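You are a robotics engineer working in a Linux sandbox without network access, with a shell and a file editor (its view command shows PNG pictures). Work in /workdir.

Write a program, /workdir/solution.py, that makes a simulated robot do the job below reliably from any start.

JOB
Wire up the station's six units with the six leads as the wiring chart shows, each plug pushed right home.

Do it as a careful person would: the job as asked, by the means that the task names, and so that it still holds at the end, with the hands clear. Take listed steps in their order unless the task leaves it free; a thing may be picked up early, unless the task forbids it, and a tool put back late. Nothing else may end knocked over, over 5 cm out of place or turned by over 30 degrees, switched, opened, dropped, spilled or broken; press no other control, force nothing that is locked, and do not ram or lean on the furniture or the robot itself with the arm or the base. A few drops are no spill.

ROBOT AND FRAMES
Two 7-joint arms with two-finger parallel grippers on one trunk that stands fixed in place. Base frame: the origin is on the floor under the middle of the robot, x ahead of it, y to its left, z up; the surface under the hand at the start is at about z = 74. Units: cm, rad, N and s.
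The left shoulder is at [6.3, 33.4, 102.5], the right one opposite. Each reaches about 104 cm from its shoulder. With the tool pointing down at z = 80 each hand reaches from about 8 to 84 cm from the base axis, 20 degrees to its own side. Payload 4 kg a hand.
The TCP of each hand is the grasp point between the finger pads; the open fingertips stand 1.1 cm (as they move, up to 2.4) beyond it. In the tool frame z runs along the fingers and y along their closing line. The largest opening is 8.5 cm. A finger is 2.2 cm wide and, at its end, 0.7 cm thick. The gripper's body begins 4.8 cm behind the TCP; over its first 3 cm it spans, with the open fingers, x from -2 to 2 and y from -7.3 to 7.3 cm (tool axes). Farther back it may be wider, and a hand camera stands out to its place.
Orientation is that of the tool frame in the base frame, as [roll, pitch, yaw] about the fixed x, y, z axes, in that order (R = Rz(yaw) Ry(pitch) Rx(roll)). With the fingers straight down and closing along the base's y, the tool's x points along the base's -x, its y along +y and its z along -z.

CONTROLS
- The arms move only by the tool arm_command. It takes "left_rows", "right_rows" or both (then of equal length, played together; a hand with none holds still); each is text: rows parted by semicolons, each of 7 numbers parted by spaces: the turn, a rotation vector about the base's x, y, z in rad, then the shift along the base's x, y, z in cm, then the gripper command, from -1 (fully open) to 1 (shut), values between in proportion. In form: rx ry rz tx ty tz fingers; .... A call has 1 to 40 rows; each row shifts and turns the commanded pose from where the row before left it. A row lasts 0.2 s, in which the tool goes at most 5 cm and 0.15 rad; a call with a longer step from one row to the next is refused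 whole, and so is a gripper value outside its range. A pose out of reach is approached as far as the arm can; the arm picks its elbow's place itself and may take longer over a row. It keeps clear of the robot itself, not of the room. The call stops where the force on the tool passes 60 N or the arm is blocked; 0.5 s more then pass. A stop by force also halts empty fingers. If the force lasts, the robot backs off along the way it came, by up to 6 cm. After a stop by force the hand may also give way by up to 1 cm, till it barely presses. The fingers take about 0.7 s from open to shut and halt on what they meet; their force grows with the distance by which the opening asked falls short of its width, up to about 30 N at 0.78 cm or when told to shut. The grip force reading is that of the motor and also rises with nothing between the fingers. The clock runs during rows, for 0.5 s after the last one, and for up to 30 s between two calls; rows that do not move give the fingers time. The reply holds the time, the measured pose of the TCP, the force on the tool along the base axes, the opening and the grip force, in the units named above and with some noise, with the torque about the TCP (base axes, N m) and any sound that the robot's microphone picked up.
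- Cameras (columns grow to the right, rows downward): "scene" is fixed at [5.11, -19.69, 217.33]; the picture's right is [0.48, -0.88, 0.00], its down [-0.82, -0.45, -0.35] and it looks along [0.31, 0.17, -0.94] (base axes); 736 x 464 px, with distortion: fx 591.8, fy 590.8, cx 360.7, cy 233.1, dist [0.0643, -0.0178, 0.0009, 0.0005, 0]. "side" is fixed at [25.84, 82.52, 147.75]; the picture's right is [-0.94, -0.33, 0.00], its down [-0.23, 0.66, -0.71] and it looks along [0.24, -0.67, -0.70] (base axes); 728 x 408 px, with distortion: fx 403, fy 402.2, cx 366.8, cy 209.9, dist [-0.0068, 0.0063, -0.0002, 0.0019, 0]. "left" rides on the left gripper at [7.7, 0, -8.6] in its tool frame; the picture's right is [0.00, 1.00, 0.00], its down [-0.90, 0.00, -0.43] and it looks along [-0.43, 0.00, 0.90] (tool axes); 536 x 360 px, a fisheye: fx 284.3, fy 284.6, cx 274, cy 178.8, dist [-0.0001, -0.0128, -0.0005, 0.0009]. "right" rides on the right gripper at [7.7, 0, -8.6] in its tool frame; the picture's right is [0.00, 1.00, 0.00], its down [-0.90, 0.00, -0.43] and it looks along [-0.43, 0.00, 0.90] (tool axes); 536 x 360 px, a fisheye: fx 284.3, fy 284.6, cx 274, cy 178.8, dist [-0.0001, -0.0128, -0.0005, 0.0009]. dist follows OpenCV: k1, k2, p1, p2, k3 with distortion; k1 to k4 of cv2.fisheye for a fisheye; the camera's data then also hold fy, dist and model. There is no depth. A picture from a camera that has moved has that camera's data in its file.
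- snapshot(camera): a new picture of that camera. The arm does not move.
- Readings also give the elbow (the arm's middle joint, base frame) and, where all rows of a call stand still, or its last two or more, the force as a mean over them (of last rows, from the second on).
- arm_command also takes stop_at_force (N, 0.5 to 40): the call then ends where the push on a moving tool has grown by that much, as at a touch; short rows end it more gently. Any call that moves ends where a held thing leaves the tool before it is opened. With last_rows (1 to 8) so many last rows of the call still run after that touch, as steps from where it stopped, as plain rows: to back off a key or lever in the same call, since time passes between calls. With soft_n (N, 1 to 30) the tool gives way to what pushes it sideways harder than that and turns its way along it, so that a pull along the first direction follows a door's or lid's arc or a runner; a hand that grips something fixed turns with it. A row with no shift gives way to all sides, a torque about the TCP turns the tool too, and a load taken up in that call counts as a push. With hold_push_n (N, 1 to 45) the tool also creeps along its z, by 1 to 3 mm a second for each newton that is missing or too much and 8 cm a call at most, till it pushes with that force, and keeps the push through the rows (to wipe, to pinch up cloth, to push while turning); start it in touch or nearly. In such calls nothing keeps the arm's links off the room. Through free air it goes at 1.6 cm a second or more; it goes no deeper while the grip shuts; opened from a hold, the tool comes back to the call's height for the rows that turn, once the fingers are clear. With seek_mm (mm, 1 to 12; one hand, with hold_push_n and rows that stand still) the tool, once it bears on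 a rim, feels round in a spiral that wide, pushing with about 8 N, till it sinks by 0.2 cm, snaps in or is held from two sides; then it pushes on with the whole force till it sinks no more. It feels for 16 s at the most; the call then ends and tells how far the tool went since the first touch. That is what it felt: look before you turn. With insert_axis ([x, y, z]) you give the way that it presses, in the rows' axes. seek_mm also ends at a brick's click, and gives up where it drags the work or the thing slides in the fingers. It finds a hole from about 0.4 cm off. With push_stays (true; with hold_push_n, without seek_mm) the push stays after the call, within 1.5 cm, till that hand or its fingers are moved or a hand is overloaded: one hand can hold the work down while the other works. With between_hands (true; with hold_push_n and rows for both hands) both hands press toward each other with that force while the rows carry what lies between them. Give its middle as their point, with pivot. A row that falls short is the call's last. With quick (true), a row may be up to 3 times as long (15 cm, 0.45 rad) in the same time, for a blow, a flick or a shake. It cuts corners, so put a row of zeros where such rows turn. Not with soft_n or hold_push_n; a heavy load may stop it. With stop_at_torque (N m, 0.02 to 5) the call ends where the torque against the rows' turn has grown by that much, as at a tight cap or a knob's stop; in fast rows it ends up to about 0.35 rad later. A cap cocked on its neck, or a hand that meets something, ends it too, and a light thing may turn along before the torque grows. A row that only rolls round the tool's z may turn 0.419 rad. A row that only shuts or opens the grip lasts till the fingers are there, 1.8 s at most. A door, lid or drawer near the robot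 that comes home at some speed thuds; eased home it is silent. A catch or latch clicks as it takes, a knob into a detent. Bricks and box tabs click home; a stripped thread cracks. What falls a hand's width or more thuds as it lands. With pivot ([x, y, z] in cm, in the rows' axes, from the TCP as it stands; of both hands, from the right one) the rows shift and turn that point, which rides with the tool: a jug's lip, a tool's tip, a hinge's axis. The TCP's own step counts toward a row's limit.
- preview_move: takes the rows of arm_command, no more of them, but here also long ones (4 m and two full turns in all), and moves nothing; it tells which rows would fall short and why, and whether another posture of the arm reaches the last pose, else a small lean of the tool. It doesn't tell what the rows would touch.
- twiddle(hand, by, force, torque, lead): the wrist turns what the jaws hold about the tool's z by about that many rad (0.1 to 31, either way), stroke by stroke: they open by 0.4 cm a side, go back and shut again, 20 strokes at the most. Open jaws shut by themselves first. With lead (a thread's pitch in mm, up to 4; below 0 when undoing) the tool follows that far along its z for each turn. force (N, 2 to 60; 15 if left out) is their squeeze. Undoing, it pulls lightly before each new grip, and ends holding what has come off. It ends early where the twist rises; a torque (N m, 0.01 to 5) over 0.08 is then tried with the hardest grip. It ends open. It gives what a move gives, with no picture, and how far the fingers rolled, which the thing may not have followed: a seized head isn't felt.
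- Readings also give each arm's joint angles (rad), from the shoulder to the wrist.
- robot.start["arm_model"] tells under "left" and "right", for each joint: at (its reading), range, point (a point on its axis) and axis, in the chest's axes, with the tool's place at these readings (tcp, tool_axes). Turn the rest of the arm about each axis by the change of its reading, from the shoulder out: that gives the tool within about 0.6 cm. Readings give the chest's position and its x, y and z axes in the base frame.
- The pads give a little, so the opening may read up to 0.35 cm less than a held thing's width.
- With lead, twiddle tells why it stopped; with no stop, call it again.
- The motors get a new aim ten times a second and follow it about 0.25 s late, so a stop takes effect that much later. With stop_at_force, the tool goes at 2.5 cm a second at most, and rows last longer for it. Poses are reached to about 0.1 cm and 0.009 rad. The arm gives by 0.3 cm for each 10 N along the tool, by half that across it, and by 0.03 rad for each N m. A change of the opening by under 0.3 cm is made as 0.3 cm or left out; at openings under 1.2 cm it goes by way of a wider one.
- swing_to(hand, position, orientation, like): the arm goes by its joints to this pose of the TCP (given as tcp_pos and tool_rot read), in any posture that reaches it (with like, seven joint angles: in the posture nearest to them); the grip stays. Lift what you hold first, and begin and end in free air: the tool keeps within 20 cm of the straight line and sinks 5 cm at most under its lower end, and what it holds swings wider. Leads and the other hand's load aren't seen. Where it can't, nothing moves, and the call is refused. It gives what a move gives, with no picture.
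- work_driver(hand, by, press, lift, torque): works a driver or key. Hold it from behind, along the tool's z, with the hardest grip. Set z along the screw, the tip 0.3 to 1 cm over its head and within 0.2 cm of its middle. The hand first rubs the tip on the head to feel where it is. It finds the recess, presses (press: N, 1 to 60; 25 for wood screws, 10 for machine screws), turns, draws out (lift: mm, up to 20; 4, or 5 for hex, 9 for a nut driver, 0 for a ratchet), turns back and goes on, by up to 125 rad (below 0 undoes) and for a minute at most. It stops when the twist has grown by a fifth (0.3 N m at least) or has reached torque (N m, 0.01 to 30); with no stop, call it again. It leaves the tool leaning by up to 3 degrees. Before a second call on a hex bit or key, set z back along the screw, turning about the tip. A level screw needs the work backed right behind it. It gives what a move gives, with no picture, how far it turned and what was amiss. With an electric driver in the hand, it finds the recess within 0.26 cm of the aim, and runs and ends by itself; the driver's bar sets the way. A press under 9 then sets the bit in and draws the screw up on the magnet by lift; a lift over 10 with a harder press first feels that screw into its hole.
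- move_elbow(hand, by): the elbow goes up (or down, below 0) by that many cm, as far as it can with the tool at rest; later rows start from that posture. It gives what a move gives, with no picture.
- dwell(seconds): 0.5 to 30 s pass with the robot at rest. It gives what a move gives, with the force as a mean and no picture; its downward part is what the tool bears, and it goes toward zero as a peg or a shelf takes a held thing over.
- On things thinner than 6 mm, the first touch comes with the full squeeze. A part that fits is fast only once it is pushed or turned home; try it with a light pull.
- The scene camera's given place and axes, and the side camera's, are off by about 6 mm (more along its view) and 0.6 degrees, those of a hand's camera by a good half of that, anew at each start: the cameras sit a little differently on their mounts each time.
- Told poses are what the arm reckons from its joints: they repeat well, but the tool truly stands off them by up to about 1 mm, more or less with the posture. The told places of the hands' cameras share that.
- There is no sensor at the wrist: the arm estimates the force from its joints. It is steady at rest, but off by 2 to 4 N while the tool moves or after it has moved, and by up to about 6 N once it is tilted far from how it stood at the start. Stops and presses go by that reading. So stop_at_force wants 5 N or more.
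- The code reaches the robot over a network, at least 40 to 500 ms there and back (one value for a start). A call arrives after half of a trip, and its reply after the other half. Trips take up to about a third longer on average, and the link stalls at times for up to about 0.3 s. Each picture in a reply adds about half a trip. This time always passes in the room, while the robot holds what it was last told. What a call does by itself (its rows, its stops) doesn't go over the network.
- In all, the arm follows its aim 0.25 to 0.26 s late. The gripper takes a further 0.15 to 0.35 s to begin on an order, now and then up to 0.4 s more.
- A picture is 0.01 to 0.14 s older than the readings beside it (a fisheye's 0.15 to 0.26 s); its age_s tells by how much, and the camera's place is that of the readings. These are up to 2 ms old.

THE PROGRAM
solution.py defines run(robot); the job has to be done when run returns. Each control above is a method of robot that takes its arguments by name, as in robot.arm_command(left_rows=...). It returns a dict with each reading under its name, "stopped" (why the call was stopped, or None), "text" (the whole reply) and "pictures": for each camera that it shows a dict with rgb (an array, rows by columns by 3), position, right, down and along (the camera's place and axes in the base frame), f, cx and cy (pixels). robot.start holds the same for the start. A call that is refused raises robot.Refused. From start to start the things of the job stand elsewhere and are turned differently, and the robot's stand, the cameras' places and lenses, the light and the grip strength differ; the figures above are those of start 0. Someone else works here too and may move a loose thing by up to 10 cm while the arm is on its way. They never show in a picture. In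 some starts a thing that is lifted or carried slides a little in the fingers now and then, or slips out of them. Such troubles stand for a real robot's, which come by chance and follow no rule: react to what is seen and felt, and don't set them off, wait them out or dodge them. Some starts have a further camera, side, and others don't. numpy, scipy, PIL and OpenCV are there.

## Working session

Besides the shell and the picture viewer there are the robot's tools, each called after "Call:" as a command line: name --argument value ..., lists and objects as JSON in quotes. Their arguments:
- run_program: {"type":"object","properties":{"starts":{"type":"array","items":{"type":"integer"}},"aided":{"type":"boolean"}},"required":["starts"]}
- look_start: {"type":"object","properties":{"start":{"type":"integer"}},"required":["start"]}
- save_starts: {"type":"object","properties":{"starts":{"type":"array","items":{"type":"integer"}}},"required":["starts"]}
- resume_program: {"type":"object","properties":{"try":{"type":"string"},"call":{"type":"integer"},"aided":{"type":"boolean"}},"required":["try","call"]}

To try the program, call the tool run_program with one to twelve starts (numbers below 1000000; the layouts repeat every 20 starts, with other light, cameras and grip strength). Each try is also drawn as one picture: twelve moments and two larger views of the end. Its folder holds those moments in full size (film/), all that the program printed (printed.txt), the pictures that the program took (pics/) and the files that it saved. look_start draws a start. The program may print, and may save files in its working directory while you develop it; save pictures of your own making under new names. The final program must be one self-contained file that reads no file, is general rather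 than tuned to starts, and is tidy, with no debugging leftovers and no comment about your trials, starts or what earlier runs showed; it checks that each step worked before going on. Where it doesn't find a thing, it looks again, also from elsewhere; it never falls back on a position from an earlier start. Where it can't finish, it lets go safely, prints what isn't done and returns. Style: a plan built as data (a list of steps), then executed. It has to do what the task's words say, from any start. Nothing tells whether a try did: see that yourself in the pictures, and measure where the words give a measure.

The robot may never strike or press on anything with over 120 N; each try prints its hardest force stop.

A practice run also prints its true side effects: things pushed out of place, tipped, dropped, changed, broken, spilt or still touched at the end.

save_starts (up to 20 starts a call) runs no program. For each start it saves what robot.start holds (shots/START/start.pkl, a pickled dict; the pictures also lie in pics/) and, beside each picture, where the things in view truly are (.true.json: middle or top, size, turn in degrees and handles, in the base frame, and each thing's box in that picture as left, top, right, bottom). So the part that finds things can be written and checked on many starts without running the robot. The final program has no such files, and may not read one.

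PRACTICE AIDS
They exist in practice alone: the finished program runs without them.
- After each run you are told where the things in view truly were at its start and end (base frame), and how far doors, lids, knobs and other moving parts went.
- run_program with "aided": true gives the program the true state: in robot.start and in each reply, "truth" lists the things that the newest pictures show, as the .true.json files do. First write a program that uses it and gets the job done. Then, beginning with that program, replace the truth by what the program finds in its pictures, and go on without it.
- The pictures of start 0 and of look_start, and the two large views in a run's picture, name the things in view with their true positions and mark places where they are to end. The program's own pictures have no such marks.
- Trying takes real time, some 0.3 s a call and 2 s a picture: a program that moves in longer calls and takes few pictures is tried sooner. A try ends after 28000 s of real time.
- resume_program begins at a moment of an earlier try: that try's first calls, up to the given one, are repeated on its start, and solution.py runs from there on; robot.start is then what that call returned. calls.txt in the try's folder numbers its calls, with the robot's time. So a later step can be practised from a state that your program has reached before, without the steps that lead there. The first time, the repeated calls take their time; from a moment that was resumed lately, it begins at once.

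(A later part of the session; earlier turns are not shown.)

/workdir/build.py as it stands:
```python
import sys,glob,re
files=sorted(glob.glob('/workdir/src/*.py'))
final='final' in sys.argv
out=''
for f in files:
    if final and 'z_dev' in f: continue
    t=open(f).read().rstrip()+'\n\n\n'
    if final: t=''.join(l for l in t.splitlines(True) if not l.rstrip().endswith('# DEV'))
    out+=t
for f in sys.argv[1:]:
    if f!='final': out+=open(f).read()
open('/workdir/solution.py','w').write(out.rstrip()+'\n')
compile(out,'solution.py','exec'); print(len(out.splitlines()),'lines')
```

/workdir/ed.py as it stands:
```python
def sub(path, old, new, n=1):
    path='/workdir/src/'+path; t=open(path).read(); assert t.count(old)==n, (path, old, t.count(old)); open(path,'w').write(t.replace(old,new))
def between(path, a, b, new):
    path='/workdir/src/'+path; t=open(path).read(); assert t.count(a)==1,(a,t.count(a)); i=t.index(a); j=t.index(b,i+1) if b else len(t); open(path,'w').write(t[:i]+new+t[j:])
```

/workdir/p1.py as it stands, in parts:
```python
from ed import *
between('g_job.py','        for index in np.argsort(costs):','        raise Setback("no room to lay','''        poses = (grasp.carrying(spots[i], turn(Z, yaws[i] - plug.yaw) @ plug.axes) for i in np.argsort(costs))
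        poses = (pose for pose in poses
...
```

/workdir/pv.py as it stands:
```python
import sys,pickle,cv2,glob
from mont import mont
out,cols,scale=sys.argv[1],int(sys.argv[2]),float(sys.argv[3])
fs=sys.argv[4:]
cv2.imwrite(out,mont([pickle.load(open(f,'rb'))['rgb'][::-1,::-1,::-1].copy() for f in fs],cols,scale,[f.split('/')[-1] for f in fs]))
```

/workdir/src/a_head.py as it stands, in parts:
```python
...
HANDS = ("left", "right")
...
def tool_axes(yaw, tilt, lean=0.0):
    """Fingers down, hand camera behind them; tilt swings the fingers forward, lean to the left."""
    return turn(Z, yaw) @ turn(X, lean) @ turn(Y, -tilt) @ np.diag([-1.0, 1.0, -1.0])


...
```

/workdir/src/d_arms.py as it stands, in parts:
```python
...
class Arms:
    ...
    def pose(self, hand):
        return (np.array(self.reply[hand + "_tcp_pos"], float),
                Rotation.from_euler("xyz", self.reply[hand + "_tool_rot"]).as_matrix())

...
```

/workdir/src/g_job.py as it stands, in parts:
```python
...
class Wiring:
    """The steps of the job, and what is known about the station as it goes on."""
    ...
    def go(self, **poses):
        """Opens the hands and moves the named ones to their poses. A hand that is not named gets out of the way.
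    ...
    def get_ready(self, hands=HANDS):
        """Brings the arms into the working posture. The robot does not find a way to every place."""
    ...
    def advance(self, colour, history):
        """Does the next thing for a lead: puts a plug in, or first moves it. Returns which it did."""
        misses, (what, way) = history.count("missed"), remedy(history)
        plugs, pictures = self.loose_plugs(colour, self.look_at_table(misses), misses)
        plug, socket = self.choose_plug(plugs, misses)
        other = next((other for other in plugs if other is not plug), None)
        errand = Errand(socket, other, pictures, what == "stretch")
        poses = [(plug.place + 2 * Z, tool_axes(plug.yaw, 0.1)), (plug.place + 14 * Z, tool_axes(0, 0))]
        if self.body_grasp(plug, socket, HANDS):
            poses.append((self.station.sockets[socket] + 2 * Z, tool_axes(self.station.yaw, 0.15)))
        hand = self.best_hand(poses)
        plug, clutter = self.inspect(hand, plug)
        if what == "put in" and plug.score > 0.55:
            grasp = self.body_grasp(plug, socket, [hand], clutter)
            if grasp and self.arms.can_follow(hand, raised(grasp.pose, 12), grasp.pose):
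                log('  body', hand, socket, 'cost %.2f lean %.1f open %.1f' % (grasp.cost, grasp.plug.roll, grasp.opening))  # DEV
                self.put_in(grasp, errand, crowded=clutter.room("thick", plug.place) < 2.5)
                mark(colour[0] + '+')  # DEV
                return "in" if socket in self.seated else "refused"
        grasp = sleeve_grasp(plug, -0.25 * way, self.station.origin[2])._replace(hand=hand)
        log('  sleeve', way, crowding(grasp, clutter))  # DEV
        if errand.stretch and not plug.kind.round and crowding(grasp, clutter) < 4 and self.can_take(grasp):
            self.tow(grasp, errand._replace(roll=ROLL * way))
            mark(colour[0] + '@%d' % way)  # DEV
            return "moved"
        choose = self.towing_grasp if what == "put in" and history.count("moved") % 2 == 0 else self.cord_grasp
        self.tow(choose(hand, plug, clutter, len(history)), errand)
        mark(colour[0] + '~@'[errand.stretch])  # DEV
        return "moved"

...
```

```bash
cd /workdir && cat > /tmp/e.py <<'E'
from ed import *
sub('g_job.py','if what == "put in" and plug.score > 0.55:','if what == "put in" and plug.score > 0.55 and abs(plug.pitch) < 0.5:')
E
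PYTHONPATH=. python3 /tmp/e.py; cat > e17.py <<'E'
def run(robot):
    w = Wiring(robot); w.get_ready(); a = w.arms
    def show(): print({h: (a.pose(h)[0].round(1).tolist(), np.linalg.norm(a.pose(h)[0] - a.aim[h][0]).round(2)) for h in HANDS}, a.reply['t'])
    w.go(left=(np.array([80., 33, 105]), tool_axes(0, 0)), right=(np.array([50., 0, 104]), tool_axes(0, 0))); show()
    w.go(left=(np.array([110., 33, 105]), tool_axes(0, 0))); show()
    w.go(); show()
    w.go(left=(np.array([50., 20, 104]), tool_axes(0, 0)), right=(np.array([110., -40, 104]), tool_axes(0, 0))); show()
    w.go(); show()
E
python3 build.py e17.py
```

```text
1628 lines
```

Call:
run_program --starts '[0]'

```text
start 0: the program ran to its end; ended at 46 s after 13 calls; force stops 0; side effects: none; picture: runs/048_start0/film.png
truly, at the start (base frame, cm): yellow lead middle [51.6, 29.4, 74.5]; yellow plug middle [55.4, 45.3, 74.7], turned -8.0 degrees; yellow plug middle [50.6, 13.1, 74.7], turned 172.0 degrees; white lead middle [48.4, 14.3, 74.3]; white plug middle [47.9, 30.5, 74.8], turned 6.0 degrees; white plug middle [51.9, -1.7, 74.7], turned -173.0 degrees; red lead middle [44.7, 35.8, 74.2]; red plug middle [38.6, 50.4, 74.6], turned 23.0 degrees; red plug middle [51.2, 21.0, 74.6], turned -157.0 degrees; green lead middle [46.8, -26.3, 74.2]; green plug middle [44.0, -10.6, 74.5], turned 10.0 degrees; green plug middle [49.4, -42.1, 74.5], turned -170.0 degrees; orange lead middle [40.0, -19.9, 74.2]; orange plug middle [38.4, -4.0, 74.6], turned 6.0 degrees; orange plug middle [41.6, -35.8, 74.6], turned -174.0 degrees; black lead middle [39.3, -17.7, 74.3]
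truly, at the end (base frame, cm): yellow lead middle [51.6, 29.4, 74.5]; yellow plug middle [55.4, 45.3, 74.7], turned -8.0 degrees; yellow plug middle [50.6, 13.1, 74.7], turned 172.0 degrees; white lead middle [48.4, 14.3, 74.3]; white plug middle [47.9, 30.5, 74.8], turned 6.0 degrees; white plug middle [51.9, -1.7, 74.7], turned -173.0 degrees; red lead middle [44.7, 35.8, 74.2]; red plug middle [38.6, 50.4, 74.6], turned 23.0 degrees; red plug middle [51.2, 21.0, 74.6], turned -157.0 degrees; green lead middle [46.8, -26.3, 74.2]; green plug middle [44.0, -10.6, 74.5], turned 10.0 degrees; green plug middle [49.4, -42.1, 74.5], turned -170.0 degrees; orange lead middle [40.0, -19.9, 74.2]; orange plug middle [38.4, -4.0, 74.6], turned 6.0 degrees; orange plug middle [41.6, -35.8, 74.6], turned -174.0 degrees; black lead middle [39.3, -17.7, 74.3]
{'left': ([71.0, 33.0, 105.7], np.float64(0.03)), 'right': ([50.0, 0.0, 104.1], np.float64(0.08))} 29.2
{'left': ([71.0, 33.0, 105.7], np.float64(0.03)), 'right': ([40.0, -52.0, 104.0], np.float64(0.05))} 34.7
{'left': ([40.0, 52.0, 104.0], np.float64(0.05)), 'right': ([39.9, -52.1, 103.9], np.float64(0.16))} 38.8
{'left': ([50.0, 20.0, 104.1], np.float64(0.1)), 'right': ([70.6, -46.7, 103.9], np.float64(0.0))} 43.0
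{'left': ([40.0, 52.1, 104.1], np.float64(0.17)), 'right': ([40.0, -52.0, 103.9], np.float64(0.08))} 46.5
```

```bash
cd /workdir && python3 build.py
```

```text
1620 lines
```

Call:
run_program --starts '[260,262,263,265,267,269,271,272,274,277,278,279]' --aided true

```text
start 260: the program ran to its end; ended at 970 s after 584 calls; force stops 0; side effects: none; picture: runs/049_start260/film.png
truly, at the start (base frame, cm): yellow lead middle [51.6, 29.4, 74.5]; yellow plug middle [55.3, 45.3, 74.7], turned -8.0 degrees; yellow plug middle [50.6, 13.1, 74.7], turned 172.0 degrees; white lead middle [48.4, 14.3, 74.3]; white plug middle [47.9, 30.5, 74.8], turned 6.0 degrees; white plug middle [51.9, -1.7, 74.7], turned -173.0 degrees; red lead middle [44.7, 35.8, 74.2]; red plug middle [38.6, 50.4, 74.6], turned 23.0 degrees; red plug middle [51.2, 21.1, 74.6], turned -157.0 degrees; green lead middle [46.8, -26.3, 74.2]; green plug middle [44.0, -10.6, 74.5], turned 10.0 degrees; green plug middle [49.5, -42.0, 74.5], turned -170.0 degrees; orange lead middle [40.0, -19.8, 74.2]; orange plug middle [38.4, -4.0, 74.6], turned 6.0 degrees; orange plug middle [41.6, -35.7, 74.6], turned -174.0 degrees; black lead middle [39.3, -17.7, 74.3]
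truly, at the end (base frame, cm): yellow lead middle [46.8, 32.2, 77.1]; yellow plug middle [55.5, 36.5, 78.0], turned -90.0 degrees; yellow plug middle [55.5, 26.5, 78.1], turned -90.0 degrees; white lead middle [47.1, 14.6, 76.3]; white plug middle [55.5, 18.5, 78.0], turned -90.0 degrees; white plug middle [55.5, 9.3, 78.0], turned -90.0 degrees; red lead middle [47.3, -1.3, 76.0]; red plug middle [55.3, 5.0, 78.0], turned -91.0 degrees; red plug middle [55.3, -8.7, 78.0], turned -90.0 degrees; green lead middle [49.0, -10.8, 76.8]; green plug middle [55.2, 0.7, 78.0], turned -89.0 degrees; green plug middle [55.3, -22.5, 78.0], turned -90.0 degrees; orange lead middle [47.1, -21.3, 76.8]; orange plug middle [55.3, -13.3, 78.0], turned -90.0 degrees; orange plug middle [55.3, -26.5, 78.0], turned -90.0 degrees; black lead middle [46.7, -34.4, 76.6]
w> w> r> y+ y+ w+ w~ w+ g+ g+ o+ o+ b< b~ b+ b+ r+ r+ All twelve plugs are in.
t 969.9

start 262: the program ran to its end; ended at 736 s after 459 calls; force stops 0; side effects: none; picture: runs/049_start262/film.png
truly, at the start (base frame, cm): yellow lead middle [45.4, 15.8, 74.4]; yellow plug middle [45.2, 31.5, 74.8], turned -5.0 degrees; yellow plug middle [46.4, 0.0, 74.7], turned -177.0 degrees; white lead middle [42.0, 23.8, 74.4]; white plug middle [41.1, 39.8, 74.7], turned 5.0 degrees; white plug middle [43.6, 7.7, 74.7], turned -173.0 degrees; red lead middle [33.7, 18.4, 74.2]; red plug middle [35.0, 34.2, 74.6], turned -4.0 degrees; red plug middle [32.8, 2.4, 74.6], turned 176.0 degrees; green lead middle [47.9, -19.1, 74.2]; green plug middle [51.7, -3.7, 74.5], turned -14.0 degrees; green plug middle [44.0, -34.6, 74.5], turned 166.0 degrees; orange lead middle [37.1, -17.8, 74.2]; orange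 plug middle [39.6, -2.0, 74.6], turned -9.0 degrees; orange plug middle [34.6, -33.6, 74.6], turned 171.0 degrees; black lead middle [39.4, -30.0, 74.3]
truly, at the end (base frame, cm): yellow lead middle [47.0, 31.2, 76.1]; yellow plug middle [55.6, 36.5, 78.0], turned -90.0 degrees; yellow plug middle [55.5, 26.5, 78.0], turned -90.0 degrees; white lead middle [47.0, 14.6, 76.8]; white plug middle [55.5, 18.5, 78.0], turned -90.0 degrees; white plug middle [55.5, 9.3, 78.0], turned -90.0 degrees; red lead middle [47.0, -1.4, 76.4]; red plug middle [55.3, 5.0, 78.0], turned -90.0 degrees; red plug middle [55.2, -8.7, 77.9], turned -90.0 degrees; green lead middle [48.9, -10.9, 76.7]; green plug middle [55.2, 0.7, 78.0], turned -90.0 degrees; green plug middle [55.2, -22.5, 78.0], turned -90.0 degrees; orange lead middle [48.1, -22.5, 76.1]; orange plug middle [55.2, -13.3, 77.9], turned -90.0 degrees; orange plug middle [55.3, -26.5, 78.0], turned -90.0 degrees; black lead middle [47.0, -34.6, 76.6]
y+ y+ w< w+ w+ g+ g+ o+ o+ b+ b+ r+ r+ y!p All twelve plugs are in.
t 735.5

start 263: the program ran to its end; ended at 807 s after 445 calls; force stops 0; side effects: none; picture: runs/049_start263/film.png
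truly, at the start (base frame, cm): yellow lead middle [64.6, 22.4, 74.3]; yellow plug middle [68.7, 38.1, 74.7], turned -15.0 degrees; yellow plug middle [60.5, 6.7, 74.7], turned 165.0 degrees; white lead middle [49.8, 16.6, 74.3]; white plug middle [53.7, 32.4, 74.7], turned -13.0 degrees; white plug middle [46.2, 0.7, 74.7], turned 167.0 degrees; red lead middle [47.8, 27.0, 74.2]; red plug middle [50.4, 42.7, 74.6], turned -9.0 degrees; red plug middle [45.6, 11.1, 74.6], turned 171.0 degrees; green lead middle [62.2, -22.1, 74.2]; green plug middle [59.8, -6.4, 74.5], turned 9.0 degrees; green plug middle [64.6, -37.9, 74.5], turned -171.0 degrees; orange lead middle [66.2, -33.6, 74.5]; orange plug middle [68.7, -17.6, 74.6], turned -5.0 degrees; orange plug middle [65.6, -49.4, 74.6], turned 175.0 degrees; black lead middle [48.9, -23.0, 74.2]
truly, at the end (base frame, cm): yellow lead middle [61.9, 32.9, 76.7]; yellow plug middle [70.5, 36.5, 78.0], turned -90.0 degrees; yellow plug middle [70.5, 26.5, 78.0], turned -90.0 degrees; white lead middle [62.0, 14.6, 76.7]; white plug middle [70.5, 18.5, 78.0], turned -90.0 degrees; white plug middle [70.5, 9.3, 78.0], turned -90.0 degrees; red lead middle [62.0, -1.4, 76.7]; red plug middle [70.3, 5.0, 78.0], turned -90.0 degrees; red plug middle [70.3, -8.7, 78.0], turned -90.0 degrees; green lead middle [63.8, -10.8, 76.9]; green plug middle [70.2, 0.7, 78.0], turned -89.0 degrees; green plug middle [70.3, -22.5, 78.0], turned -90.0 degrees; orange lead middle [62.1, -21.1, 76.7]; orange plug middle [70.2, -13.3, 77.9], turned -88.0 degrees; orange plug middle [70.3, -26.5, 78.0], turned -90.0 degrees; black lead middle [61.7, -36.9, 76.5]
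y+ y+ w+ w+ o> g+ g+ o+ o+ b+ b+ r+ r+ All twelve plugs are in.
t 806.6

start 265: the program ran to its end; ended at 784 s after 472 calls; force stops 0; side effects: none; picture: runs/049_start265/film.png
truly, at the start (base frame, cm): yellow lead middle [44.3, 1.4, 74.3]; yellow plug middle [48.0, 17.3, 74.7], turned -13.0 degrees; yellow plug middle [40.5, -14.4, 74.7], turned 167.0 degrees; white lead middle [34.8, 13.8, 74.3]; white plug middle [32.3, 29.9, 74.7], turned 10.0 degrees; white plug middle [37.7, -2.2, 74.7], turned -170.0 degrees; red lead middle [40.2, 21.0, 74.2]; red plug middle [39.7, 36.9, 74.6], turned 2.0 degrees; red plug middle [41.1, 4.9, 74.6], turned -177.0 degrees; green lead middle [51.6, -32.5, 74.2]; green plug middle [53.7, -16.7, 74.5], turned -8.0 degrees; green plug middle [49.4, -48.3, 74.5], turned 172.0 degrees; orange lead middle [44.2, -32.8, 74.2]; orange plug middle [49.4, -17.7, 74.6], turned -19.0 degrees; orange plug middle [39.1, -47.9, 74.6], turned 161.0 degrees; black lead middle [30.9, -31.2, 74.2]
truly, at the end (base frame, cm): yellow lead middle [46.9, 22.9, 76.5]; yellow plug middle [55.5, 26.5, 78.0], turned -90.0 degrees; yellow plug middle [55.5, 16.5, 78.0], turned -90.0 degrees; white lead middle [47.0, 4.6, 76.7]; white plug middle [55.5, 8.5, 78.0], turned -90.0 degrees; white plug middle [55.5, -0.7, 78.0], turned -90.0 degrees; red lead middle [47.0, -11.4, 76.6]; red plug middle [55.3, -5.0, 78.0], turned -90.0 degrees; red plug middle [55.3, -18.7, 78.0], turned -90.0 degrees; green lead middle [48.8, -20.9, 76.9]; green plug middle [55.2, -9.3, 78.0], turned -90.0 degrees; green plug middle [55.3, -32.5, 78.0], turned -90.0 degrees; orange lead middle [47.1, -31.2, 76.7]; orange plug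 middle [55.3, -23.3, 78.0], turned -90.0 degrees; orange plug middle [55.3, -36.5, 78.0], turned -90.0 degrees; black lead middle [46.7, -47.0, 76.6]
y+ y~ y+ w+ w+ o> g+ g+ o+ o+ b+ b+ r+ r+ All twelve plugs are in.
t 783.7

start 267: the program ran to its end; ended at 1046 s after 589 calls; force stops 0; side effects: none; picture: runs/049_start267/film.png
truly, at the start (base frame, cm): yellow lead middle [50.5, 32.3, 74.4]; yellow plug middle [57.6, 46.7, 74.7], turned -20.0 degrees; yellow plug middle [46.6, 16.1, 74.7], turned 160.0 degrees; white lead middle [33.5, 21.6, 74.3]; white plug middle [36.5, 36.8, 74.7], turned 10.0 degrees; white plug middle [24.9, 8.5, 74.7], turned 146.0 degrees; red lead middle [33.9, 10.9, 74.4]; red plug middle [28.8, 26.0, 74.6], turned 17.0 degrees; red plug middle [39.5, -4.2, 74.6], turned -163.0 degrees; green lead middle [43.3, -18.9, 74.2]; green plug middle [47.2, -3.5, 74.5], turned -15.0 degrees; green plug middle [39.2, -34.4, 74.5], turned 165.0 degrees; orange lead middle [43.8, -31.2, 74.2]; orange plug middle [47.7, -15.7, 74.6], turned -14.0 degrees; orange plug middle [39.9, -46.7, 74.6], turned 166.0 degrees; black lead middle [27.9, -17.7, 74.2]
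truly, at the end (base frame, cm): yellow lead middle [42.1, 33.4, 76.3]; yellow plug middle [50.5, 36.5, 78.0], turned -90.0 degrees; yellow plug middle [50.5, 26.5, 78.0], turned -90.0 degrees; white lead middle [42.3, 12.7, 76.4]; white plug middle [50.5, 18.5, 78.0], turned -90.0 degrees; white plug middle [50.5, 9.3, 78.0], turned -89.0 degrees; red lead middle [41.5, -2.0, 77.2]; red plug middle [50.3, 5.0, 78.0], turned 90.0 degrees; red plug middle [50.3, -8.7, 78.0], turned 90.0 degrees; green lead middle [43.8, -10.9, 77.0]; green plug middle [50.2, 0.7, 78.0], turned -89.0 degrees; green plug middle [50.2, -22.5, 78.0], turned -90.0 degrees; orange lead middle [42.2, -21.3, 76.7]; orange plug middle [50.3, -13.3, 78.0], turned -90.0 degrees; orange plug middle [50.3, -26.5, 78.0], turned -90.0 degrees; black lead middle [41.7, -36.9, 76.5]
y+ y~ y+ w~ w+ w+ r> o> g+ g+ o+ o+ b+ b+ r< r+ r+ All twelve plugs are in.
t 1046.2

start 269: the program ran to its end; ended at 716 s after 449 calls; force stops 0; side effects: none; picture: runs/049_start269/film.png
truly, at the start (base frame, cm): yellow lead middle [59.3, 7.6, 74.3]; yellow plug middle [60.4, 23.8, 74.7], turned -4.0 degrees; yellow plug middle [58.2, -8.6, 74.7], turned 176.0 degrees; white lead middle [48.9, 9.9, 74.3]; white plug middle [45.9, 25.8, 74.7], turned 11.0 degrees; white plug middle [52.3, -6.0, 74.7], turned -169.0 degrees; red lead middle [45.2, -2.6, 74.2]; red plug middle [45.2, 13.2, 74.6], turned 1.0 degrees; red plug middle [45.7, -18.7, 74.6], turned -179.0 degrees; green lead middle [59.6, -41.4, 74.2]; green plug middle [57.0, -25.7, 74.5], turned 9.0 degrees; green plug middle [62.1, -57.2, 74.5], turned -171.0 degrees; orange lead middle [50.9, -37.3, 74.2]; orange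 plug middle [49.1, -21.4, 74.6], turned 7.0 degrees; orange plug middle [52.8, -53.2, 74.6], turned -173.0 degrees; black lead middle [48.4, -45.0, 74.2]
truly, at the end (base frame, cm): yellow lead middle [56.9, 17.8, 76.5]; yellow plug middle [65.6, 21.5, 78.0], turned -90.0 degrees; yellow plug middle [65.5, 11.5, 78.0], turned -90.0 degrees; white lead middle [57.0, -0.4, 76.7]; white plug middle [65.5, 3.5, 78.0], turned -90.0 degrees; white plug middle [65.5, -5.7, 78.0], turned -90.0 degrees; red lead middle [57.0, -16.5, 76.7]; red plug middle [65.3, -10.0, 78.0], turned -90.0 degrees; red plug middle [65.3, -23.7, 78.0], turned -90.0 degrees; green lead middle [58.8, -25.8, 77.0]; green plug middle [65.2, -14.3, 78.0], turned -89.0 degrees; green plug middle [65.2, -37.5, 78.0], turned -90.0 degrees; orange lead middle [57.1, -36.3, 76.9]; orange plug middle [65.3, -28.3, 78.0], turned -90.0 degrees; orange plug middle [65.3, -41.5, 78.0], turned -90.0 degrees; black lead middle [56.7, -52.2, 76.6]
y+ y+ w+ w!p w!p w+ g+ g+ o+ o+ b+ b+ r+ r+ All twelve plugs are in.
t 716.1

start 271: the program ran to its end; ended at 761 s after 460 calls; force stops 0; side effects: none; picture: runs/049_start271/film.png
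truly, at the start (base frame, cm): yellow lead middle [63.2, 9.2, 74.3]; yellow plug middle [63.5, 25.5, 74.7], turned -1.0 degrees; yellow plug middle [62.9, -7.0, 74.7], turned 179.0 degrees; white lead middle [61.3, -2.4, 74.3]; white plug middle [66.7, 12.9, 74.7], turned -18.0 degrees; white plug middle [56.7, -18.0, 74.7], turned 162.0 degrees; red lead middle [47.3, 10.2, 74.2]; red plug middle [49.3, 26.0, 74.6], turned -7.0 degrees; red plug middle [45.5, -5.8, 74.6], turned 173.0 degrees; green lead middle [64.8, -31.0, 74.2]; green plug middle [65.0, -15.1, 74.5], turned -1.0 degrees; green plug middle [64.4, -47.0, 74.5], turned 179.0 degrees; orange lead middle [52.4, -40.9, 74.2]; orange plug middle [57.5, -25.7, 74.6], turned -19.0 degrees; orange plug middle [47.3, -56.0, 74.6], turned 162.0 degrees; black lead middle [53.3, -34.9, 74.4]
truly, at the end (base frame, cm): yellow lead middle [61.9, 17.8, 76.5]; yellow plug middle [70.5, 21.5, 78.0], turned -90.0 degrees; yellow plug middle [70.5, 11.5, 78.0], turned -90.0 degrees; white lead middle [62.1, -0.2, 76.7]; white plug middle [70.5, 3.5, 78.0], turned -90.0 degrees; white plug middle [70.6, -5.7, 78.0], turned -90.0 degrees; red lead middle [62.0, -16.4, 76.7]; red plug middle [70.3, -10.0, 78.0], turned -90.0 degrees; red plug middle [70.3, -23.7, 78.0], turned -90.0 degrees; green lead middle [63.8, -25.8, 76.9]; green plug middle [70.2, -14.3, 78.0], turned -89.0 degrees; green plug middle [70.3, -37.5, 78.0], turned -90.0 degrees; orange lead middle [62.5, -36.9, 76.5]; orange plug middle [70.3, -28.3, 78.0], turned -89.0 degrees; orange plug middle [70.3, -41.5, 78.0], turned -90.0 degrees; black lead middle [62.7, -47.5, 76.6]
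w> y+ y+ w+ w+ g+ g+ o+ o+ b+ b+ r+ r+ g!p All twelve plugs are in.
t 760.8

start 272: the program ran to its end; ended at 951 s after 548 calls; force stops 0; side effects: none; picture: runs/049_start272/film.png
truly, at the start (base frame, cm): yellow lead middle [61.5, 2.7, 74.3]; yellow plug middle [63.3, 18.8, 74.7], turned -7.0 degrees; yellow plug middle [59.5, -13.4, 74.7], turned 171.0 degrees; white lead middle [56.6, -4.5, 74.3]; white plug middle [59.5, 11.3, 74.7], turned -12.0 degrees; white plug middle [54.2, -20.5, 74.7], turned 170.0 degrees; red lead middle [46.1, 6.0, 74.2]; red plug middle [46.3, 21.9, 74.6], turned 0.0 degrees; red plug middle [46.2, -10.1, 74.6], turned 180.0 degrees; green lead middle [60.4, -33.4, 74.2]; green plug middle [63.5, -17.7, 74.5], turned -7.0 degrees; green plug middle [59.6, -49.3, 74.5], turned 173.0 degrees; orange lead middle [63.1, -42.8, 74.2]; orange plug middle [62.3, -26.9, 74.6], turned 3.0 degrees; orange plug middle [64.0, -58.8, 74.6], turned -177.0 degrees; black lead middle [42.5, -33.8, 74.2]
truly, at the end (base frame, cm): yellow lead middle [56.9, 17.9, 76.7]; yellow plug middle [65.5, 21.5, 78.1], turned -90.0 degrees; yellow plug middle [65.5, 11.5, 78.0], turned -90.0 degrees; white lead middle [57.0, -0.4, 76.5]; white plug middle [65.5, 3.5, 78.0], turned -90.0 degrees; white plug middle [65.6, -5.7, 78.0], turned -90.0 degrees; red lead middle [57.0, -16.4, 76.8]; red plug middle [65.3, -10.0, 78.0], turned -90.0 degrees; red plug middle [65.3, -23.7, 78.0], turned -90.0 degrees; green lead middle [58.6, -25.9, 77.0]; green plug middle [65.3, -14.3, 78.0], turned -90.0 degrees; green plug middle [65.3, -37.5, 78.0], turned -91.0 degrees; orange lead middle [56.9, -33.6, 77.5]; orange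 plug middle [65.3, -28.3, 78.0], turned 91.0 degrees; orange plug middle [65.3, -41.5, 78.0], turned 90.0 degrees; black lead middle [56.7, -52.0, 76.6]
w> y+ y+ w+ w+ o> o> o> g+ g~ g+ o+ o+ b+ b+ r+ r+ All twelve plugs are in.
t 950.8

start 274: the program ran to its end; ended at 38 s after 11 calls; force stops 0; side effects: none; picture: runs/049_start274/film.png
truly, at the start (base frame, cm): yellow lead middle [45.2, 25.8, 74.3]; yellow plug middle [46.1, 42.0, 74.7], turned -3.0 degrees; yellow plug middle [44.3, 9.6, 74.7], turned 177.0 degrees; white lead middle [38.1, 22.5, 74.3]; white plug middle [37.3, 38.7, 74.7], turned 3.0 degrees; white plug middle [39.3, 6.3, 74.7], turned -177.0 degrees; red lead middle [31.9, 25.0, 74.2]; red plug middle [32.6, 40.9, 74.6], turned -2.0 degrees; red plug middle [31.6, 8.9, 74.6], turned 178.0 degrees; green lead middle [50.7, -20.9, 74.2]; green plug middle [49.5, -5.1, 74.5], turned 4.0 degrees; green plug middle [51.9, -36.9, 74.5], turned -176.0 degrees; orange lead middle [40.2, -18.1, 74.2]; orange plug middle [43.5, -2.5, 74.6], turned -12.0 degrees; orange plug middle [37.0, -33.8, 74.6], turned 168.0 degrees; black lead middle [34.7, -29.7, 74.2]
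truly, at the end (base frame, cm): yellow lead middle [45.2, 25.8, 74.3]; yellow plug middle [46.1, 42.0, 74.7], turned -3.0 degrees; yellow plug middle [44.3, 9.6, 74.7], turned 177.0 degrees; white lead middle [38.1, 22.5, 74.3]; white plug middle [37.3, 38.7, 74.7], turned 3.0 degrees; white plug middle [39.3, 6.3, 74.7], turned -177.0 degrees; red lead middle [31.9, 25.0, 74.2]; red plug middle [32.6, 40.9, 74.6], turned -2.0 degrees; red plug middle [31.6, 8.9, 74.6], turned 178.0 degrees; green lead middle [50.7, -20.9, 74.2]; green plug middle [49.5, -5.1, 74.5], turned 4.0 degrees; green plug middle [51.9, -36.9, 74.5], turned -176.0 degrees; orange lead middle [40.2, -18.1, 74.2]; orange plug middle [43.5, -2.5, 74.6], turned -12.0 degrees; orange plug middle [37.0, -33.8, 74.6], turned 168.0 degrees; black lead middle [34.7, -29.7, 74.2]
Could not find the station: the row of units is not in sight.
Not plugged in: yellow in CAMERA NET, yellow in SWITCH 1, white in SWITCH 3, white in INTERFACE NET, red in SUPPLY 12 V, red in INTERFACE DC, green in INTERFACE TOOL, green in DRIVER DATA, orange in SUPPLY 24 V, orange in DRIVER DC, black in DRIVER STOP, black in STOP LAMP IN
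t 36.0

start 277: the program ran to its end; ended at 796 s after 517 calls; force stops 0; side effects: none; picture: runs/049_start277/film.png
truly, at the start (base frame, cm): yellow lead middle [54.2, 23.2, 74.4]; yellow plug middle [58.9, 38.8, 74.8], turned -16.0 degrees; yellow plug middle [49.6, 7.6, 74.7], turned 164.0 degrees; white lead middle [57.1, 31.2, 74.3]; white plug middle [54.6, 47.2, 74.7], turned 10.0 degrees; white plug middle [60.0, 15.2, 74.7], turned -170.0 degrees; red lead middle [39.4, 25.6, 74.2]; red plug middle [40.6, 41.4, 74.6], turned -4.0 degrees; red plug middle [38.6, 9.5, 74.6], turned 176.0 degrees; green lead middle [57.5, -28.5, 74.2]; green plug middle [57.2, -12.6, 74.5], turned 1.0 degrees; green plug middle [57.6, -44.5, 74.5], turned -179.0 degrees; orange lead middle [38.5, -15.9, 74.4]; orange plug middle [35.7, -0.2, 74.6], turned 11.0 degrees; orange plug middle [41.5, -31.5, 74.6], turned -171.0 degrees; black lead middle [37.0, -27.2, 74.2]
truly, at the end (base frame, cm): yellow lead middle [51.8, 27.6, 76.5]; yellow plug middle [60.5, 31.5, 78.0], turned -90.0 degrees; yellow plug middle [60.5, 21.5, 78.0], turned -90.0 degrees; white lead middle [52.3, 9.8, 76.3]; white plug middle [60.5, 13.5, 78.0], turned -90.0 degrees; white plug middle [60.6, 4.3, 78.0], turned -90.0 degrees; red lead middle [52.0, -6.4, 76.6]; red plug middle [60.3, 0.0, 78.0], turned -90.0 degrees; red plug middle [60.3, -13.7, 78.0], turned -90.0 degrees; green lead middle [53.9, -15.6, 77.0]; green plug middle [60.3, -4.3, 78.0], turned -90.0 degrees; green plug middle [60.3, -27.5, 78.0], turned -90.0 degrees; orange lead middle [52.1, -26.3, 76.8]; orange plug middle [60.3, -18.3, 78.0], turned -90.0 degrees; orange plug middle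 [60.3, -31.5, 78.0], turned -90.0 degrees; black lead middle [51.7, -41.9, 76.6]
w> y+ y+ w< w+ w+ g~ g+ g+ o+ o~ o+ b+ b+ r+ r+ All twelve plugs are in.
t 796.4

start 278: the program ran to its end; ended at 1037 s after 511 calls; force stops 0; side effects: none; picture: runs/049_start278/film.png
truly, at the start (base frame, cm): yellow lead middle [57.0, 15.0, 74.3]; yellow plug middle [58.9, 31.2, 74.7], turned -7.0 degrees; yellow plug middle [55.1, -1.1, 74.7], turned 173.0 degrees; white lead middle [60.7, 32.9, 74.3]; white plug middle [59.6, 49.1, 74.7], turned 5.0 degrees; white plug middle [62.2, 16.7, 74.7], turned -175.0 degrees; red lead middle [40.9, 12.8, 74.2]; red plug middle [41.8, 28.7, 74.6], turned -2.0 degrees; red plug middle [40.5, -3.3, 74.6], turned 178.0 degrees; green lead middle [59.2, -10.5, 74.2]; green plug middle [62.5, 5.0, 74.5], turned -12.0 degrees; green plug middle [55.8, -26.1, 74.5], turned 168.0 degrees; orange lead middle [58.1, -28.2, 74.2]; orange plug middle [62.7, -12.9, 74.6], turned -16.0 degrees; orange plug middle [53.6, -43.6, 74.6], turned 163.0 degrees; black lead middle [45.2, -27.0, 74.2]
truly, at the end (base frame, cm): yellow lead middle [56.9, 32.8, 76.5]; yellow plug middle [65.5, 36.6, 78.0], turned -90.0 degrees; yellow plug middle [65.5, 26.5, 78.0], turned -90.0 degrees; white lead middle [57.3, 14.6, 76.3]; white plug middle [65.5, 18.5, 78.0], turned -90.0 degrees; white plug middle [65.5, 9.3, 78.0], turned -90.0 degrees; red lead middle [57.0, -1.4, 76.7]; red plug middle [65.3, 5.0, 78.0], turned -90.0 degrees; red plug middle [65.3, -8.7, 78.0], turned -90.0 degrees; green lead middle [58.7, -10.9, 77.0]; green plug middle [65.2, 0.7, 78.0], turned -90.0 degrees; green plug middle [65.3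, -22.5, 78.0], turned -90.0 degrees; orange lead middle [57.1, -21.2, 76.7]; orange plug middle [65.3, -13.3, 78.0], turned -90.0 degrees; orange plug middle [65.3, -26.5, 78.0], turned -90.0 degrees; black lead middle [56.7, -36.9, 76.5]
w> y+ y+ w< w+ w+ o> g+ g+ o+ o+ b+ b+ r+ r+ g!p All twelve plugs are in.
t 1037.1

start 279: the program ran to its end; ended at 919 s after 585 calls; force stops 0; side effects: none; picture: runs/049_start279/film.png
truly, at the start (base frame, cm): yellow lead middle [67.7, 24.8, 74.3]; yellow plug middle [73.5, 40.0, 74.7], turned -21.0 degrees; yellow plug middle [62.0, 9.7, 74.7], turned 159.0 degrees; white lead middle [53.7, 8.6, 74.3]; white plug middle [53.5, 24.8, 74.7], turned 1.0 degrees; white plug middle [54.1, -7.7, 74.7], turned -179.0 degrees; red lead middle [46.2, 20.2, 74.2]; red plug middle [48.0, 35.9, 74.6], turned -6.0 degrees; red plug middle [44.7, 4.2, 74.6], turned 174.0 degrees; green lead middle [64.9, -21.1, 74.2]; green plug middle [68.4, -5.6, 74.5], turned -13.0 degrees; green plug middle [61.3, -36.7, 74.5], turned 167.0 degrees; orange lead middle [51.8, -29.1, 74.2]; orange plug middle [49.3, -13.3, 74.6], turned 9.0 degrees; orange plug middle [54.3, -44.8, 74.6], turned -170.0 degrees; black lead middle [52.1, -23.0, 74.5]
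truly, at the end (base frame, cm): yellow lead middle [61.9, 27.9, 76.7]; yellow plug middle [70.5, 31.5, 78.0], turned -90.0 degrees; yellow plug middle [70.5, 21.5, 78.0], turned -90.0 degrees; white lead middle [62.0, 9.6, 76.7]; white plug middle [70.5, 13.5, 78.0], turned -90.0 degrees; white plug middle [70.5, 4.3, 78.0], turned -90.0 degrees; red lead middle [62.0, -6.4, 76.7]; red plug middle [70.3, 0.0, 78.0], turned -90.0 degrees; red plug middle [70.3, -13.7, 78.0], turned -90.0 degrees; green lead middle [63.7, -15.8, 77.1]; green plug middle [70.2, -4.3, 78.1], turned -90.0 degrees; green plug middle [70.3, -27.5, 78.0], turned -91.0 degrees; orange lead middle [62.1, -26.2, 76.6]; orange plug middle [70.3, -18.3, 78.0], turned -90.0 degrees; orange plug middle [70.3, -31.5, 78.0], turned -90.0 degrees; black lead middle [62.2, -38.4, 77.4]
y~ y+ y+ w+ w+ g+ g+ o+ o+ b+ b~ b~ !(ad caught on something) Setback with the black lead: the lead caught on something.
b+ r+ r+ g!p g!p o!p b!p All twelve plugs are in.
t 918.8
```

```bash
cd /workdir; cut -c1-200 runs/049_start274/trace.txt; ls runs/049_start274 runs/049_start274/pics; cat src/c_station.py; python3 pv.py v.png 2 1.0 runs/049_start274/p00[0-3]*.pkl
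```

```text
station [56.89 -0.18 74.  ] 0.35
t=28.0 left n=5 d=[0.0, 0.0, 0.0, -6.0, -11.0, 0.02] o=8.50  -> [39.96, 21.99, 108.04] [3.14, 0.003, -3.14] F [-0.1, 1.7, 1.0] T [-0.22, 0.19, -0.02] w 8.53 gf 0.1 J [-0.5, 0.2, -1.0, 1.6, -3.0, -1.4,
t=28.0 right n=5 d=[-0.0, -0.0, -0.0, -6.0, 11.05, 0.03] o=8.50  -> [39.95, -21.97, 108.01] [-3.136, 0.001, 3.136] F [0.4, 0.1, -0.8] T [0.1, 0.15, 0.18] w 8.53 gf 0.1 J [-0.5, 0.2, -1.0, 1.6, -2.9, -
   picture p000_left_.pkl
   picture p001_right_.pkl
station [56.8  -1.22 74.  ] 0.36
t=31.8 left n=5 d=[-0.0, -0.0, -0.0, 10.0, 8.0, 0.0] o=8.50  -> [50.0, 30.04, 107.99] [-3.142, -0.007, 3.141] F [-0.2, 0.5, 0.7] T [-0.12, 0.02, 0.04] w 8.53 gf 0.0 J [-0.5, 0.5, -0.9, 1.3, -2.8, -1.5
t=31.8 right n=5 d=[0.0, -0.0, -0.0, 10.0, -8.0, 0.0] o=8.50  -> [50.03, -29.99, 108.0] [-3.14, 0.0, 3.136] F [2.0, 0.1, -0.9] T [-0.07, 0.31, -0.01] w 8.53 gf 0.0 J [-0.5, 0.4, -0.9, 1.4, -2.8, -1.5,
   picture p002_left_.pkl
   picture p003_right_.pkl
station [56.93 -1.22 74.  ] 0.31
t=36.0 left n=8 d=[0.0, 0.0, 0.0, -16.0, -18.0, 0.0] o=8.50  -> [33.94, 12.02, 108.03] [3.14, -0.005, 3.142] F [0.7, 0.9, 0.2] T [-0.07, 0.24, 0.01] w 8.53 gf 0.1 J [-0.2, 0.2, -1.0, 1.6, -3.0, -1.4, 
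t=36.0 right n=8 d=[-0.0, 0.0, 0.0, -16.0, 18.0, 0.0] o=8.50  -> [33.93, -11.91, 108.01] [-3.136, 0.002, 3.135] F [1.2, 1.0, -0.5] T [-0.23, 0.15, 0.03] w 8.53 gf 0.1 J [-0.2, 0.2, -1.0, 1.6, -3.0, -1
   picture p004_left_.pkl
   picture p005_right_.pkl
runs/049_start274:
calls.txt
film
film.png
p000_left_.pkl
p001_right_.pkl
p002_left_.pkl
p003_right_.pkl
p004_left_.pkl
p005_right_.pkl
pics
printed.txt
solution.py
trace.txt

runs/049_start274/pics:
000_left.json
000_left.png
000_right.json
000_right.png
000_scene.json
000_scene.png
000_side.json
000_side.png
006_left.json
006_left.png
007_right.json
007_right.png
010_left.json
010_left.png
011_right.json
011_right.png
013_left.json
013_left.png
014_right.json
014_right.png
# ---------------------------------------------------------------- the station

class Station:
    """The row of units: its frame, and where each socket was measured."""

    def __init__(self, x, y, yaw, z=TABLE_Z):
        self.origin, self.yaw, self.axes = np.array([x, y, z], float), yaw, turn(Z, yaw)
        self.sockets = {name: self.to_base([0.0, UNITS[name[0]].y + y, SOCKET_HEIGHT])
                        for name, (_, y) in SOCKETS.items()}

    def to_base(self, points):
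        return self.origin + np.asarray(points, float) @ self.axes.T

    def to_own(self, points):
        return (np.asarray(points, float) - self.origin) @ self.axes

    def under_loop(self, colour, points, margin=0.0):
        """Which points lie where this lead hangs once both plugs are in. A margin below 0 leaves out the tip."""
        right, left = sorted(self.to_own(self.sockets[name])[1] for name in CHART[colour])
        depth = 4.0 + math.sqrt(max(CORD_LENGTH ** 2 - (left - right) ** 2, 0)) / 2
        x, y, _ = np.moveaxis(self.to_own(points), -1, 0)
        return (x > -depth - margin) & (abs(y - (left + right) / 2) < (left - right) / 2 + 3.0 + max(margin, 0))


def find_station(views):
    """Slides a coloured model of the row over the table. Returns the best place and how well it fits."""
    points, colours = [], []
    for unit in UNITS.values():
        for y in unit.y + np.linspace(-1, 1, 7) * (unit.width / 2 - 0.4):
            top = [((x, y, unit.height), unit.colour) for x in np.linspace(0.4, unit.depth - 0.8, 4)]
            front = [((0, y, z), 0.7 * np.array(unit.colour)) for z in (0.5, 1.5, unit.height - 0.6)]
            for point, colour in top + front + [((x, y, 0), 0.85 * TABLE_COLOUR) for x in (-0.5, -1.5)]:
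                points.append(point)
                colours.append(colour)
    points, colours = np.array(points) + TABLE_Z * Z, tint(colours)
    layers = [tint(view.image) for view in views]

    def fit(poses):
        cos, sin = np.cos(poses[:, 2:]), np.sin(poses[:, 2:])
        placed = np.stack([poses[:, :1] + cos * points[:, 0] - sin * points[:, 1],
                           poses[:, 1:2] + sin * points[:, 0] + cos * points[:, 1],
                           np.broadcast_to(points[:, 2], (len(poses), len(points)))], -1)
        return np.mean([np.exp(-((view.sample(layer, placed, 9.0) - colours) ** 2).sum(-1)).mean(-1)
                        for view, layer in zip(views, layers)], 0)

    poses = np.array([(x, y, yaw) for x in np.arange(40, 86, 2.0) for y in np.arange(-36, 30, 2.0)
                      for yaw in np.arange(-3, 4) * 0.08])
    best = poses[np.concatenate([fit(part) for part in np.array_split(poses, 10)]).argmax()]
    simplex = best + np.vstack([np.zeros(3), np.diag([1.0, 1.0, 0.03])])
    result = minimize(lambda pose: -fit(pose[None])[0], best, method="Nelder-Mead",
                      options={"initial_simplex": simplex, "xatol": 0.01, "fatol": 1e-3})
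    return Station(*result.x), -result.fun


def find_mouth(view, station, name, reach):
    """Looks for a socket's dark mouth in its pale frame. Returns its pixel, or None."""
    kind, place, step = SOCKETS[name][0], station.sockets[name], 0.05
    if not view.shows(place, 15):
        return None
    across, up = np.arange(-18, 19) * step, np.arange(-16, 17) * step
    y, z = np.meshgrid(across, up, indexing="ij")
    if kind.round:
        outside = np.hypot(y, z) - kind.mouth[0] / 2
    else:
        outside = np.maximum(abs(y) - kind.mouth[0] / 2, abs(z) - kind.mouth[1] / 2)
    pattern = np.clip(0.5 + outside / 0.2, 0, 1).astype(np.float32)
    extra = round(reach / step)
    points = grid(place, station.axes[:, 1], Z, np.arange(-18 - extra, 19 + extra) * step,
                  np.arange(-16 - extra, 17 + extra) * step)
    patch = view.sample(view.image[..., 1:].mean(-1), points)
    match = cv2.matchTemplate(patch, pattern, cv2.TM_CCOEFF_NORMED)
    i, j = np.unravel_index(match.argmax(), match.shape)
    if match[i, j] < 0.8 or not (0 < i < 2 * extra and 0 < j < 2 * extra):
        return None
    di, dj = [(a - c) / (2 * (a - 2 * b + c) - 1e-9) for a, b, c in (match[i - 1:i + 2, j], match[i, j - 1:j + 2])]
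    return view.pixel(place + step * ((i + di - extra) * station.axes[:, 1] + (j + dj - extra) * Z))


def calibrate(station, views):
    """Fits the station, its sockets and both cameras' mounts to the socket mouths that the views show.

    Returns the station, the mounts, and the sockets that were seen at least twice where the fit puts them.
    """
    names, mounts = list(SOCKETS), {}
    slack = np.concatenate([[5.0, 5.0, 0.2, 0.02], np.tile([0.4] * 3 + [0.007] * 3, 2),
                            np.tile([0.03, 0.06, 0.03], len(names))])
    first = np.concatenate([station.origin[:2], [station.yaw, station.origin[2]], np.zeros(len(slack) - 4)])

    def apply(change):
        values = first + change
        fitted = Station(*values[:4])
        for name, offset in zip(names, values[16:].reshape(-1, 3)):
            fitted.sockets[name] += fitted.axes @ offset
        for hand, mount in zip(HANDS, values[4:16].reshape(2, 6)):
            mounts[hand] = mount
            for view in views[hand]:
                view.set_mount(mount)
        return fitted

    def errors(change):
        fitted = apply(change)
        return np.array([view.pixel(fitted.sockets[name]) - pixel for view, name, pixel in marks]).reshape(-1, 2)

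    change = np.zeros(len(slack))
    for reach in (1.5, 0.4):
        station = apply(change)
        marks = [(view, name, find_mouth(view, station, name, reach)) for hand in HANDS for view in views[hand]
                 for name in names if np.linalg.norm(station.sockets[name] - view.place) < 33]
        marks = [mark for mark in marks if mark[2] is not None]
        change = least_squares(lambda values: np.concatenate([2 * errors(values).ravel(), values / slack]),
                               change, x_scale=slack, loss="soft_l1").x
    good = [mark[1] for mark, error in zip(marks, errors(change)) if np.linalg.norm(error) < 1.5]
    return apply(change), mounts, {name for name in names if good.count(name) >= 2}
```

View /workdir/v.png

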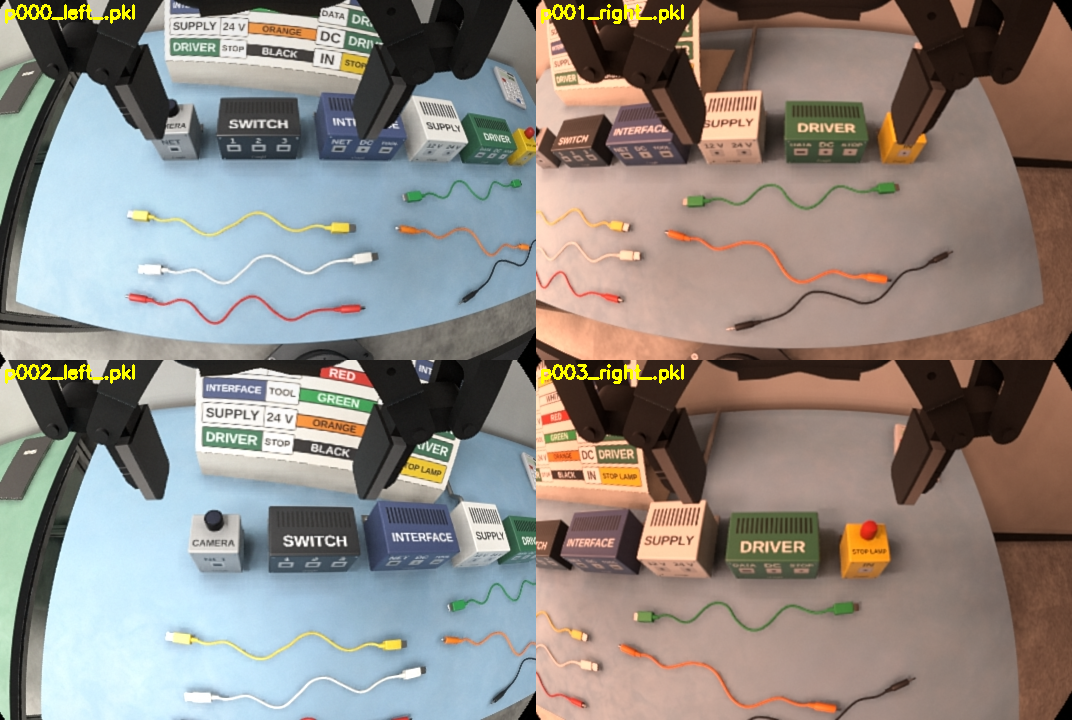

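Call:
save_starts --starts '[1000,1001,1002,1003,1004,1005,1006,1007,1008,1009,1010,1011,1012,1013,1014,1015,1016,1017,1018,1019]'

```text
shots/1000: start.pkl, pics/000_scene.true.json, pics/000_right.true.json, pics/000_left.true.json, pics/000_side.true.json
shots/1001: start.pkl, pics/000_scene.true.json, pics/000_right.true.json, pics/000_left.true.json, pics/000_side.true.json
shots/1002: start.pkl, pics/000_scene.true.json, pics/000_right.true.json, pics/000_left.true.json, pics/000_side.true.json
shots/1003: start.pkl, pics/000_scene.true.json, pics/000_right.true.json, pics/000_left.true.json, pics/000_side.true.json
shots/1004: start.pkl, pics/000_scene.true.json, pics/000_right.true.json, pics/000_left.true.json, pics/000_side.true.json
shots/1005: start.pkl, pics/000_scene.true.json, pics/000_right.true.json, pics/000_left.true.json, pics/000_side.true.json
shots/1006: start.pkl, pics/000_scene.true.json, pics/000_right.true.json, pics/000_left.true.json, pics/000_side.true.json
shots/1007: start.pkl, pics/000_scene.true.json, pics/000_right.true.json, pics/000_left.true.json, pics/000_side.true.json
shots/1008: start.pkl, pics/000_scene.true.json, pics/000_right.true.json, pics/000_left.true.json, pics/000_side.true.json
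shots/1009: start.pkl, pics/000_scene.true.json, pics/000_right.true.json, pics/000_left.true.json, pics/000_side.true.json
shots/1010: start.pkl, pics/000_scene.true.json, pics/000_right.true.json, pics/000_left.true.json, pics/000_side.true.json
shots/1011: start.pkl, pics/000_scene.true.json, pics/000_right.true.json, pics/000_left.true.json, pics/000_side.true.json
shots/1012: start.pkl, pics/000_scene.true.json, pics/000_right.true.json, pics/000_left.true.json, pics/000_side.true.json
shots/1013: start.pkl, pics/000_scene.true.json, pics/000_right.true.json, pics/000_left.true.json, pics/000_side.true.json
shots/1014: start.pkl, pics/000_scene.true.json, pics/000_right.true.json, pics/000_left.true.json, pics/000_side.true.json
shots/1015: start.pkl, pics/000_scene.true.json, pics/000_right.true.json, pics/000_left.true.json, pics/000_side.true.json
shots/1016: start.pkl, pics/000_scene.true.json, pics/000_right.true.json, pics/000_left.true.json, pics/000_side.true.json
shots/1017: start.pkl, pics/000_scene.true.json, pics/000_right.true.json, pics/000_left.true.json, pics/000_side.true.json
shots/1018: start.pkl, pics/000_scene.true.json, pics/000_right.true.json, pics/000_left.true.json, pics/000_side.true.json
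shots/1019: start.pkl, pics/000_scene.true.json, pics/000_right.true.json, pics/000_left.true.json, pics/000_side.true.json
```

```bash
cd /workdir; ls shots | wc -l; ls shots/1000 shots/1000/pics; du -sh shots/1000; df -h /workdir | tail -1
```

```text
40
shots/1000:
pics
start.pkl

shots/1000/pics:
000_left.json
000_left.png
000_left.true.json
000_right.json
000_right.png
000_right.true.json
000_scene.json
000_scene.png
000_scene.true.json
000_side.json
000_side.png
000_side.true.json
4.3M	shots/1000
/dev/vda        252G   21G   61G  25% /
```

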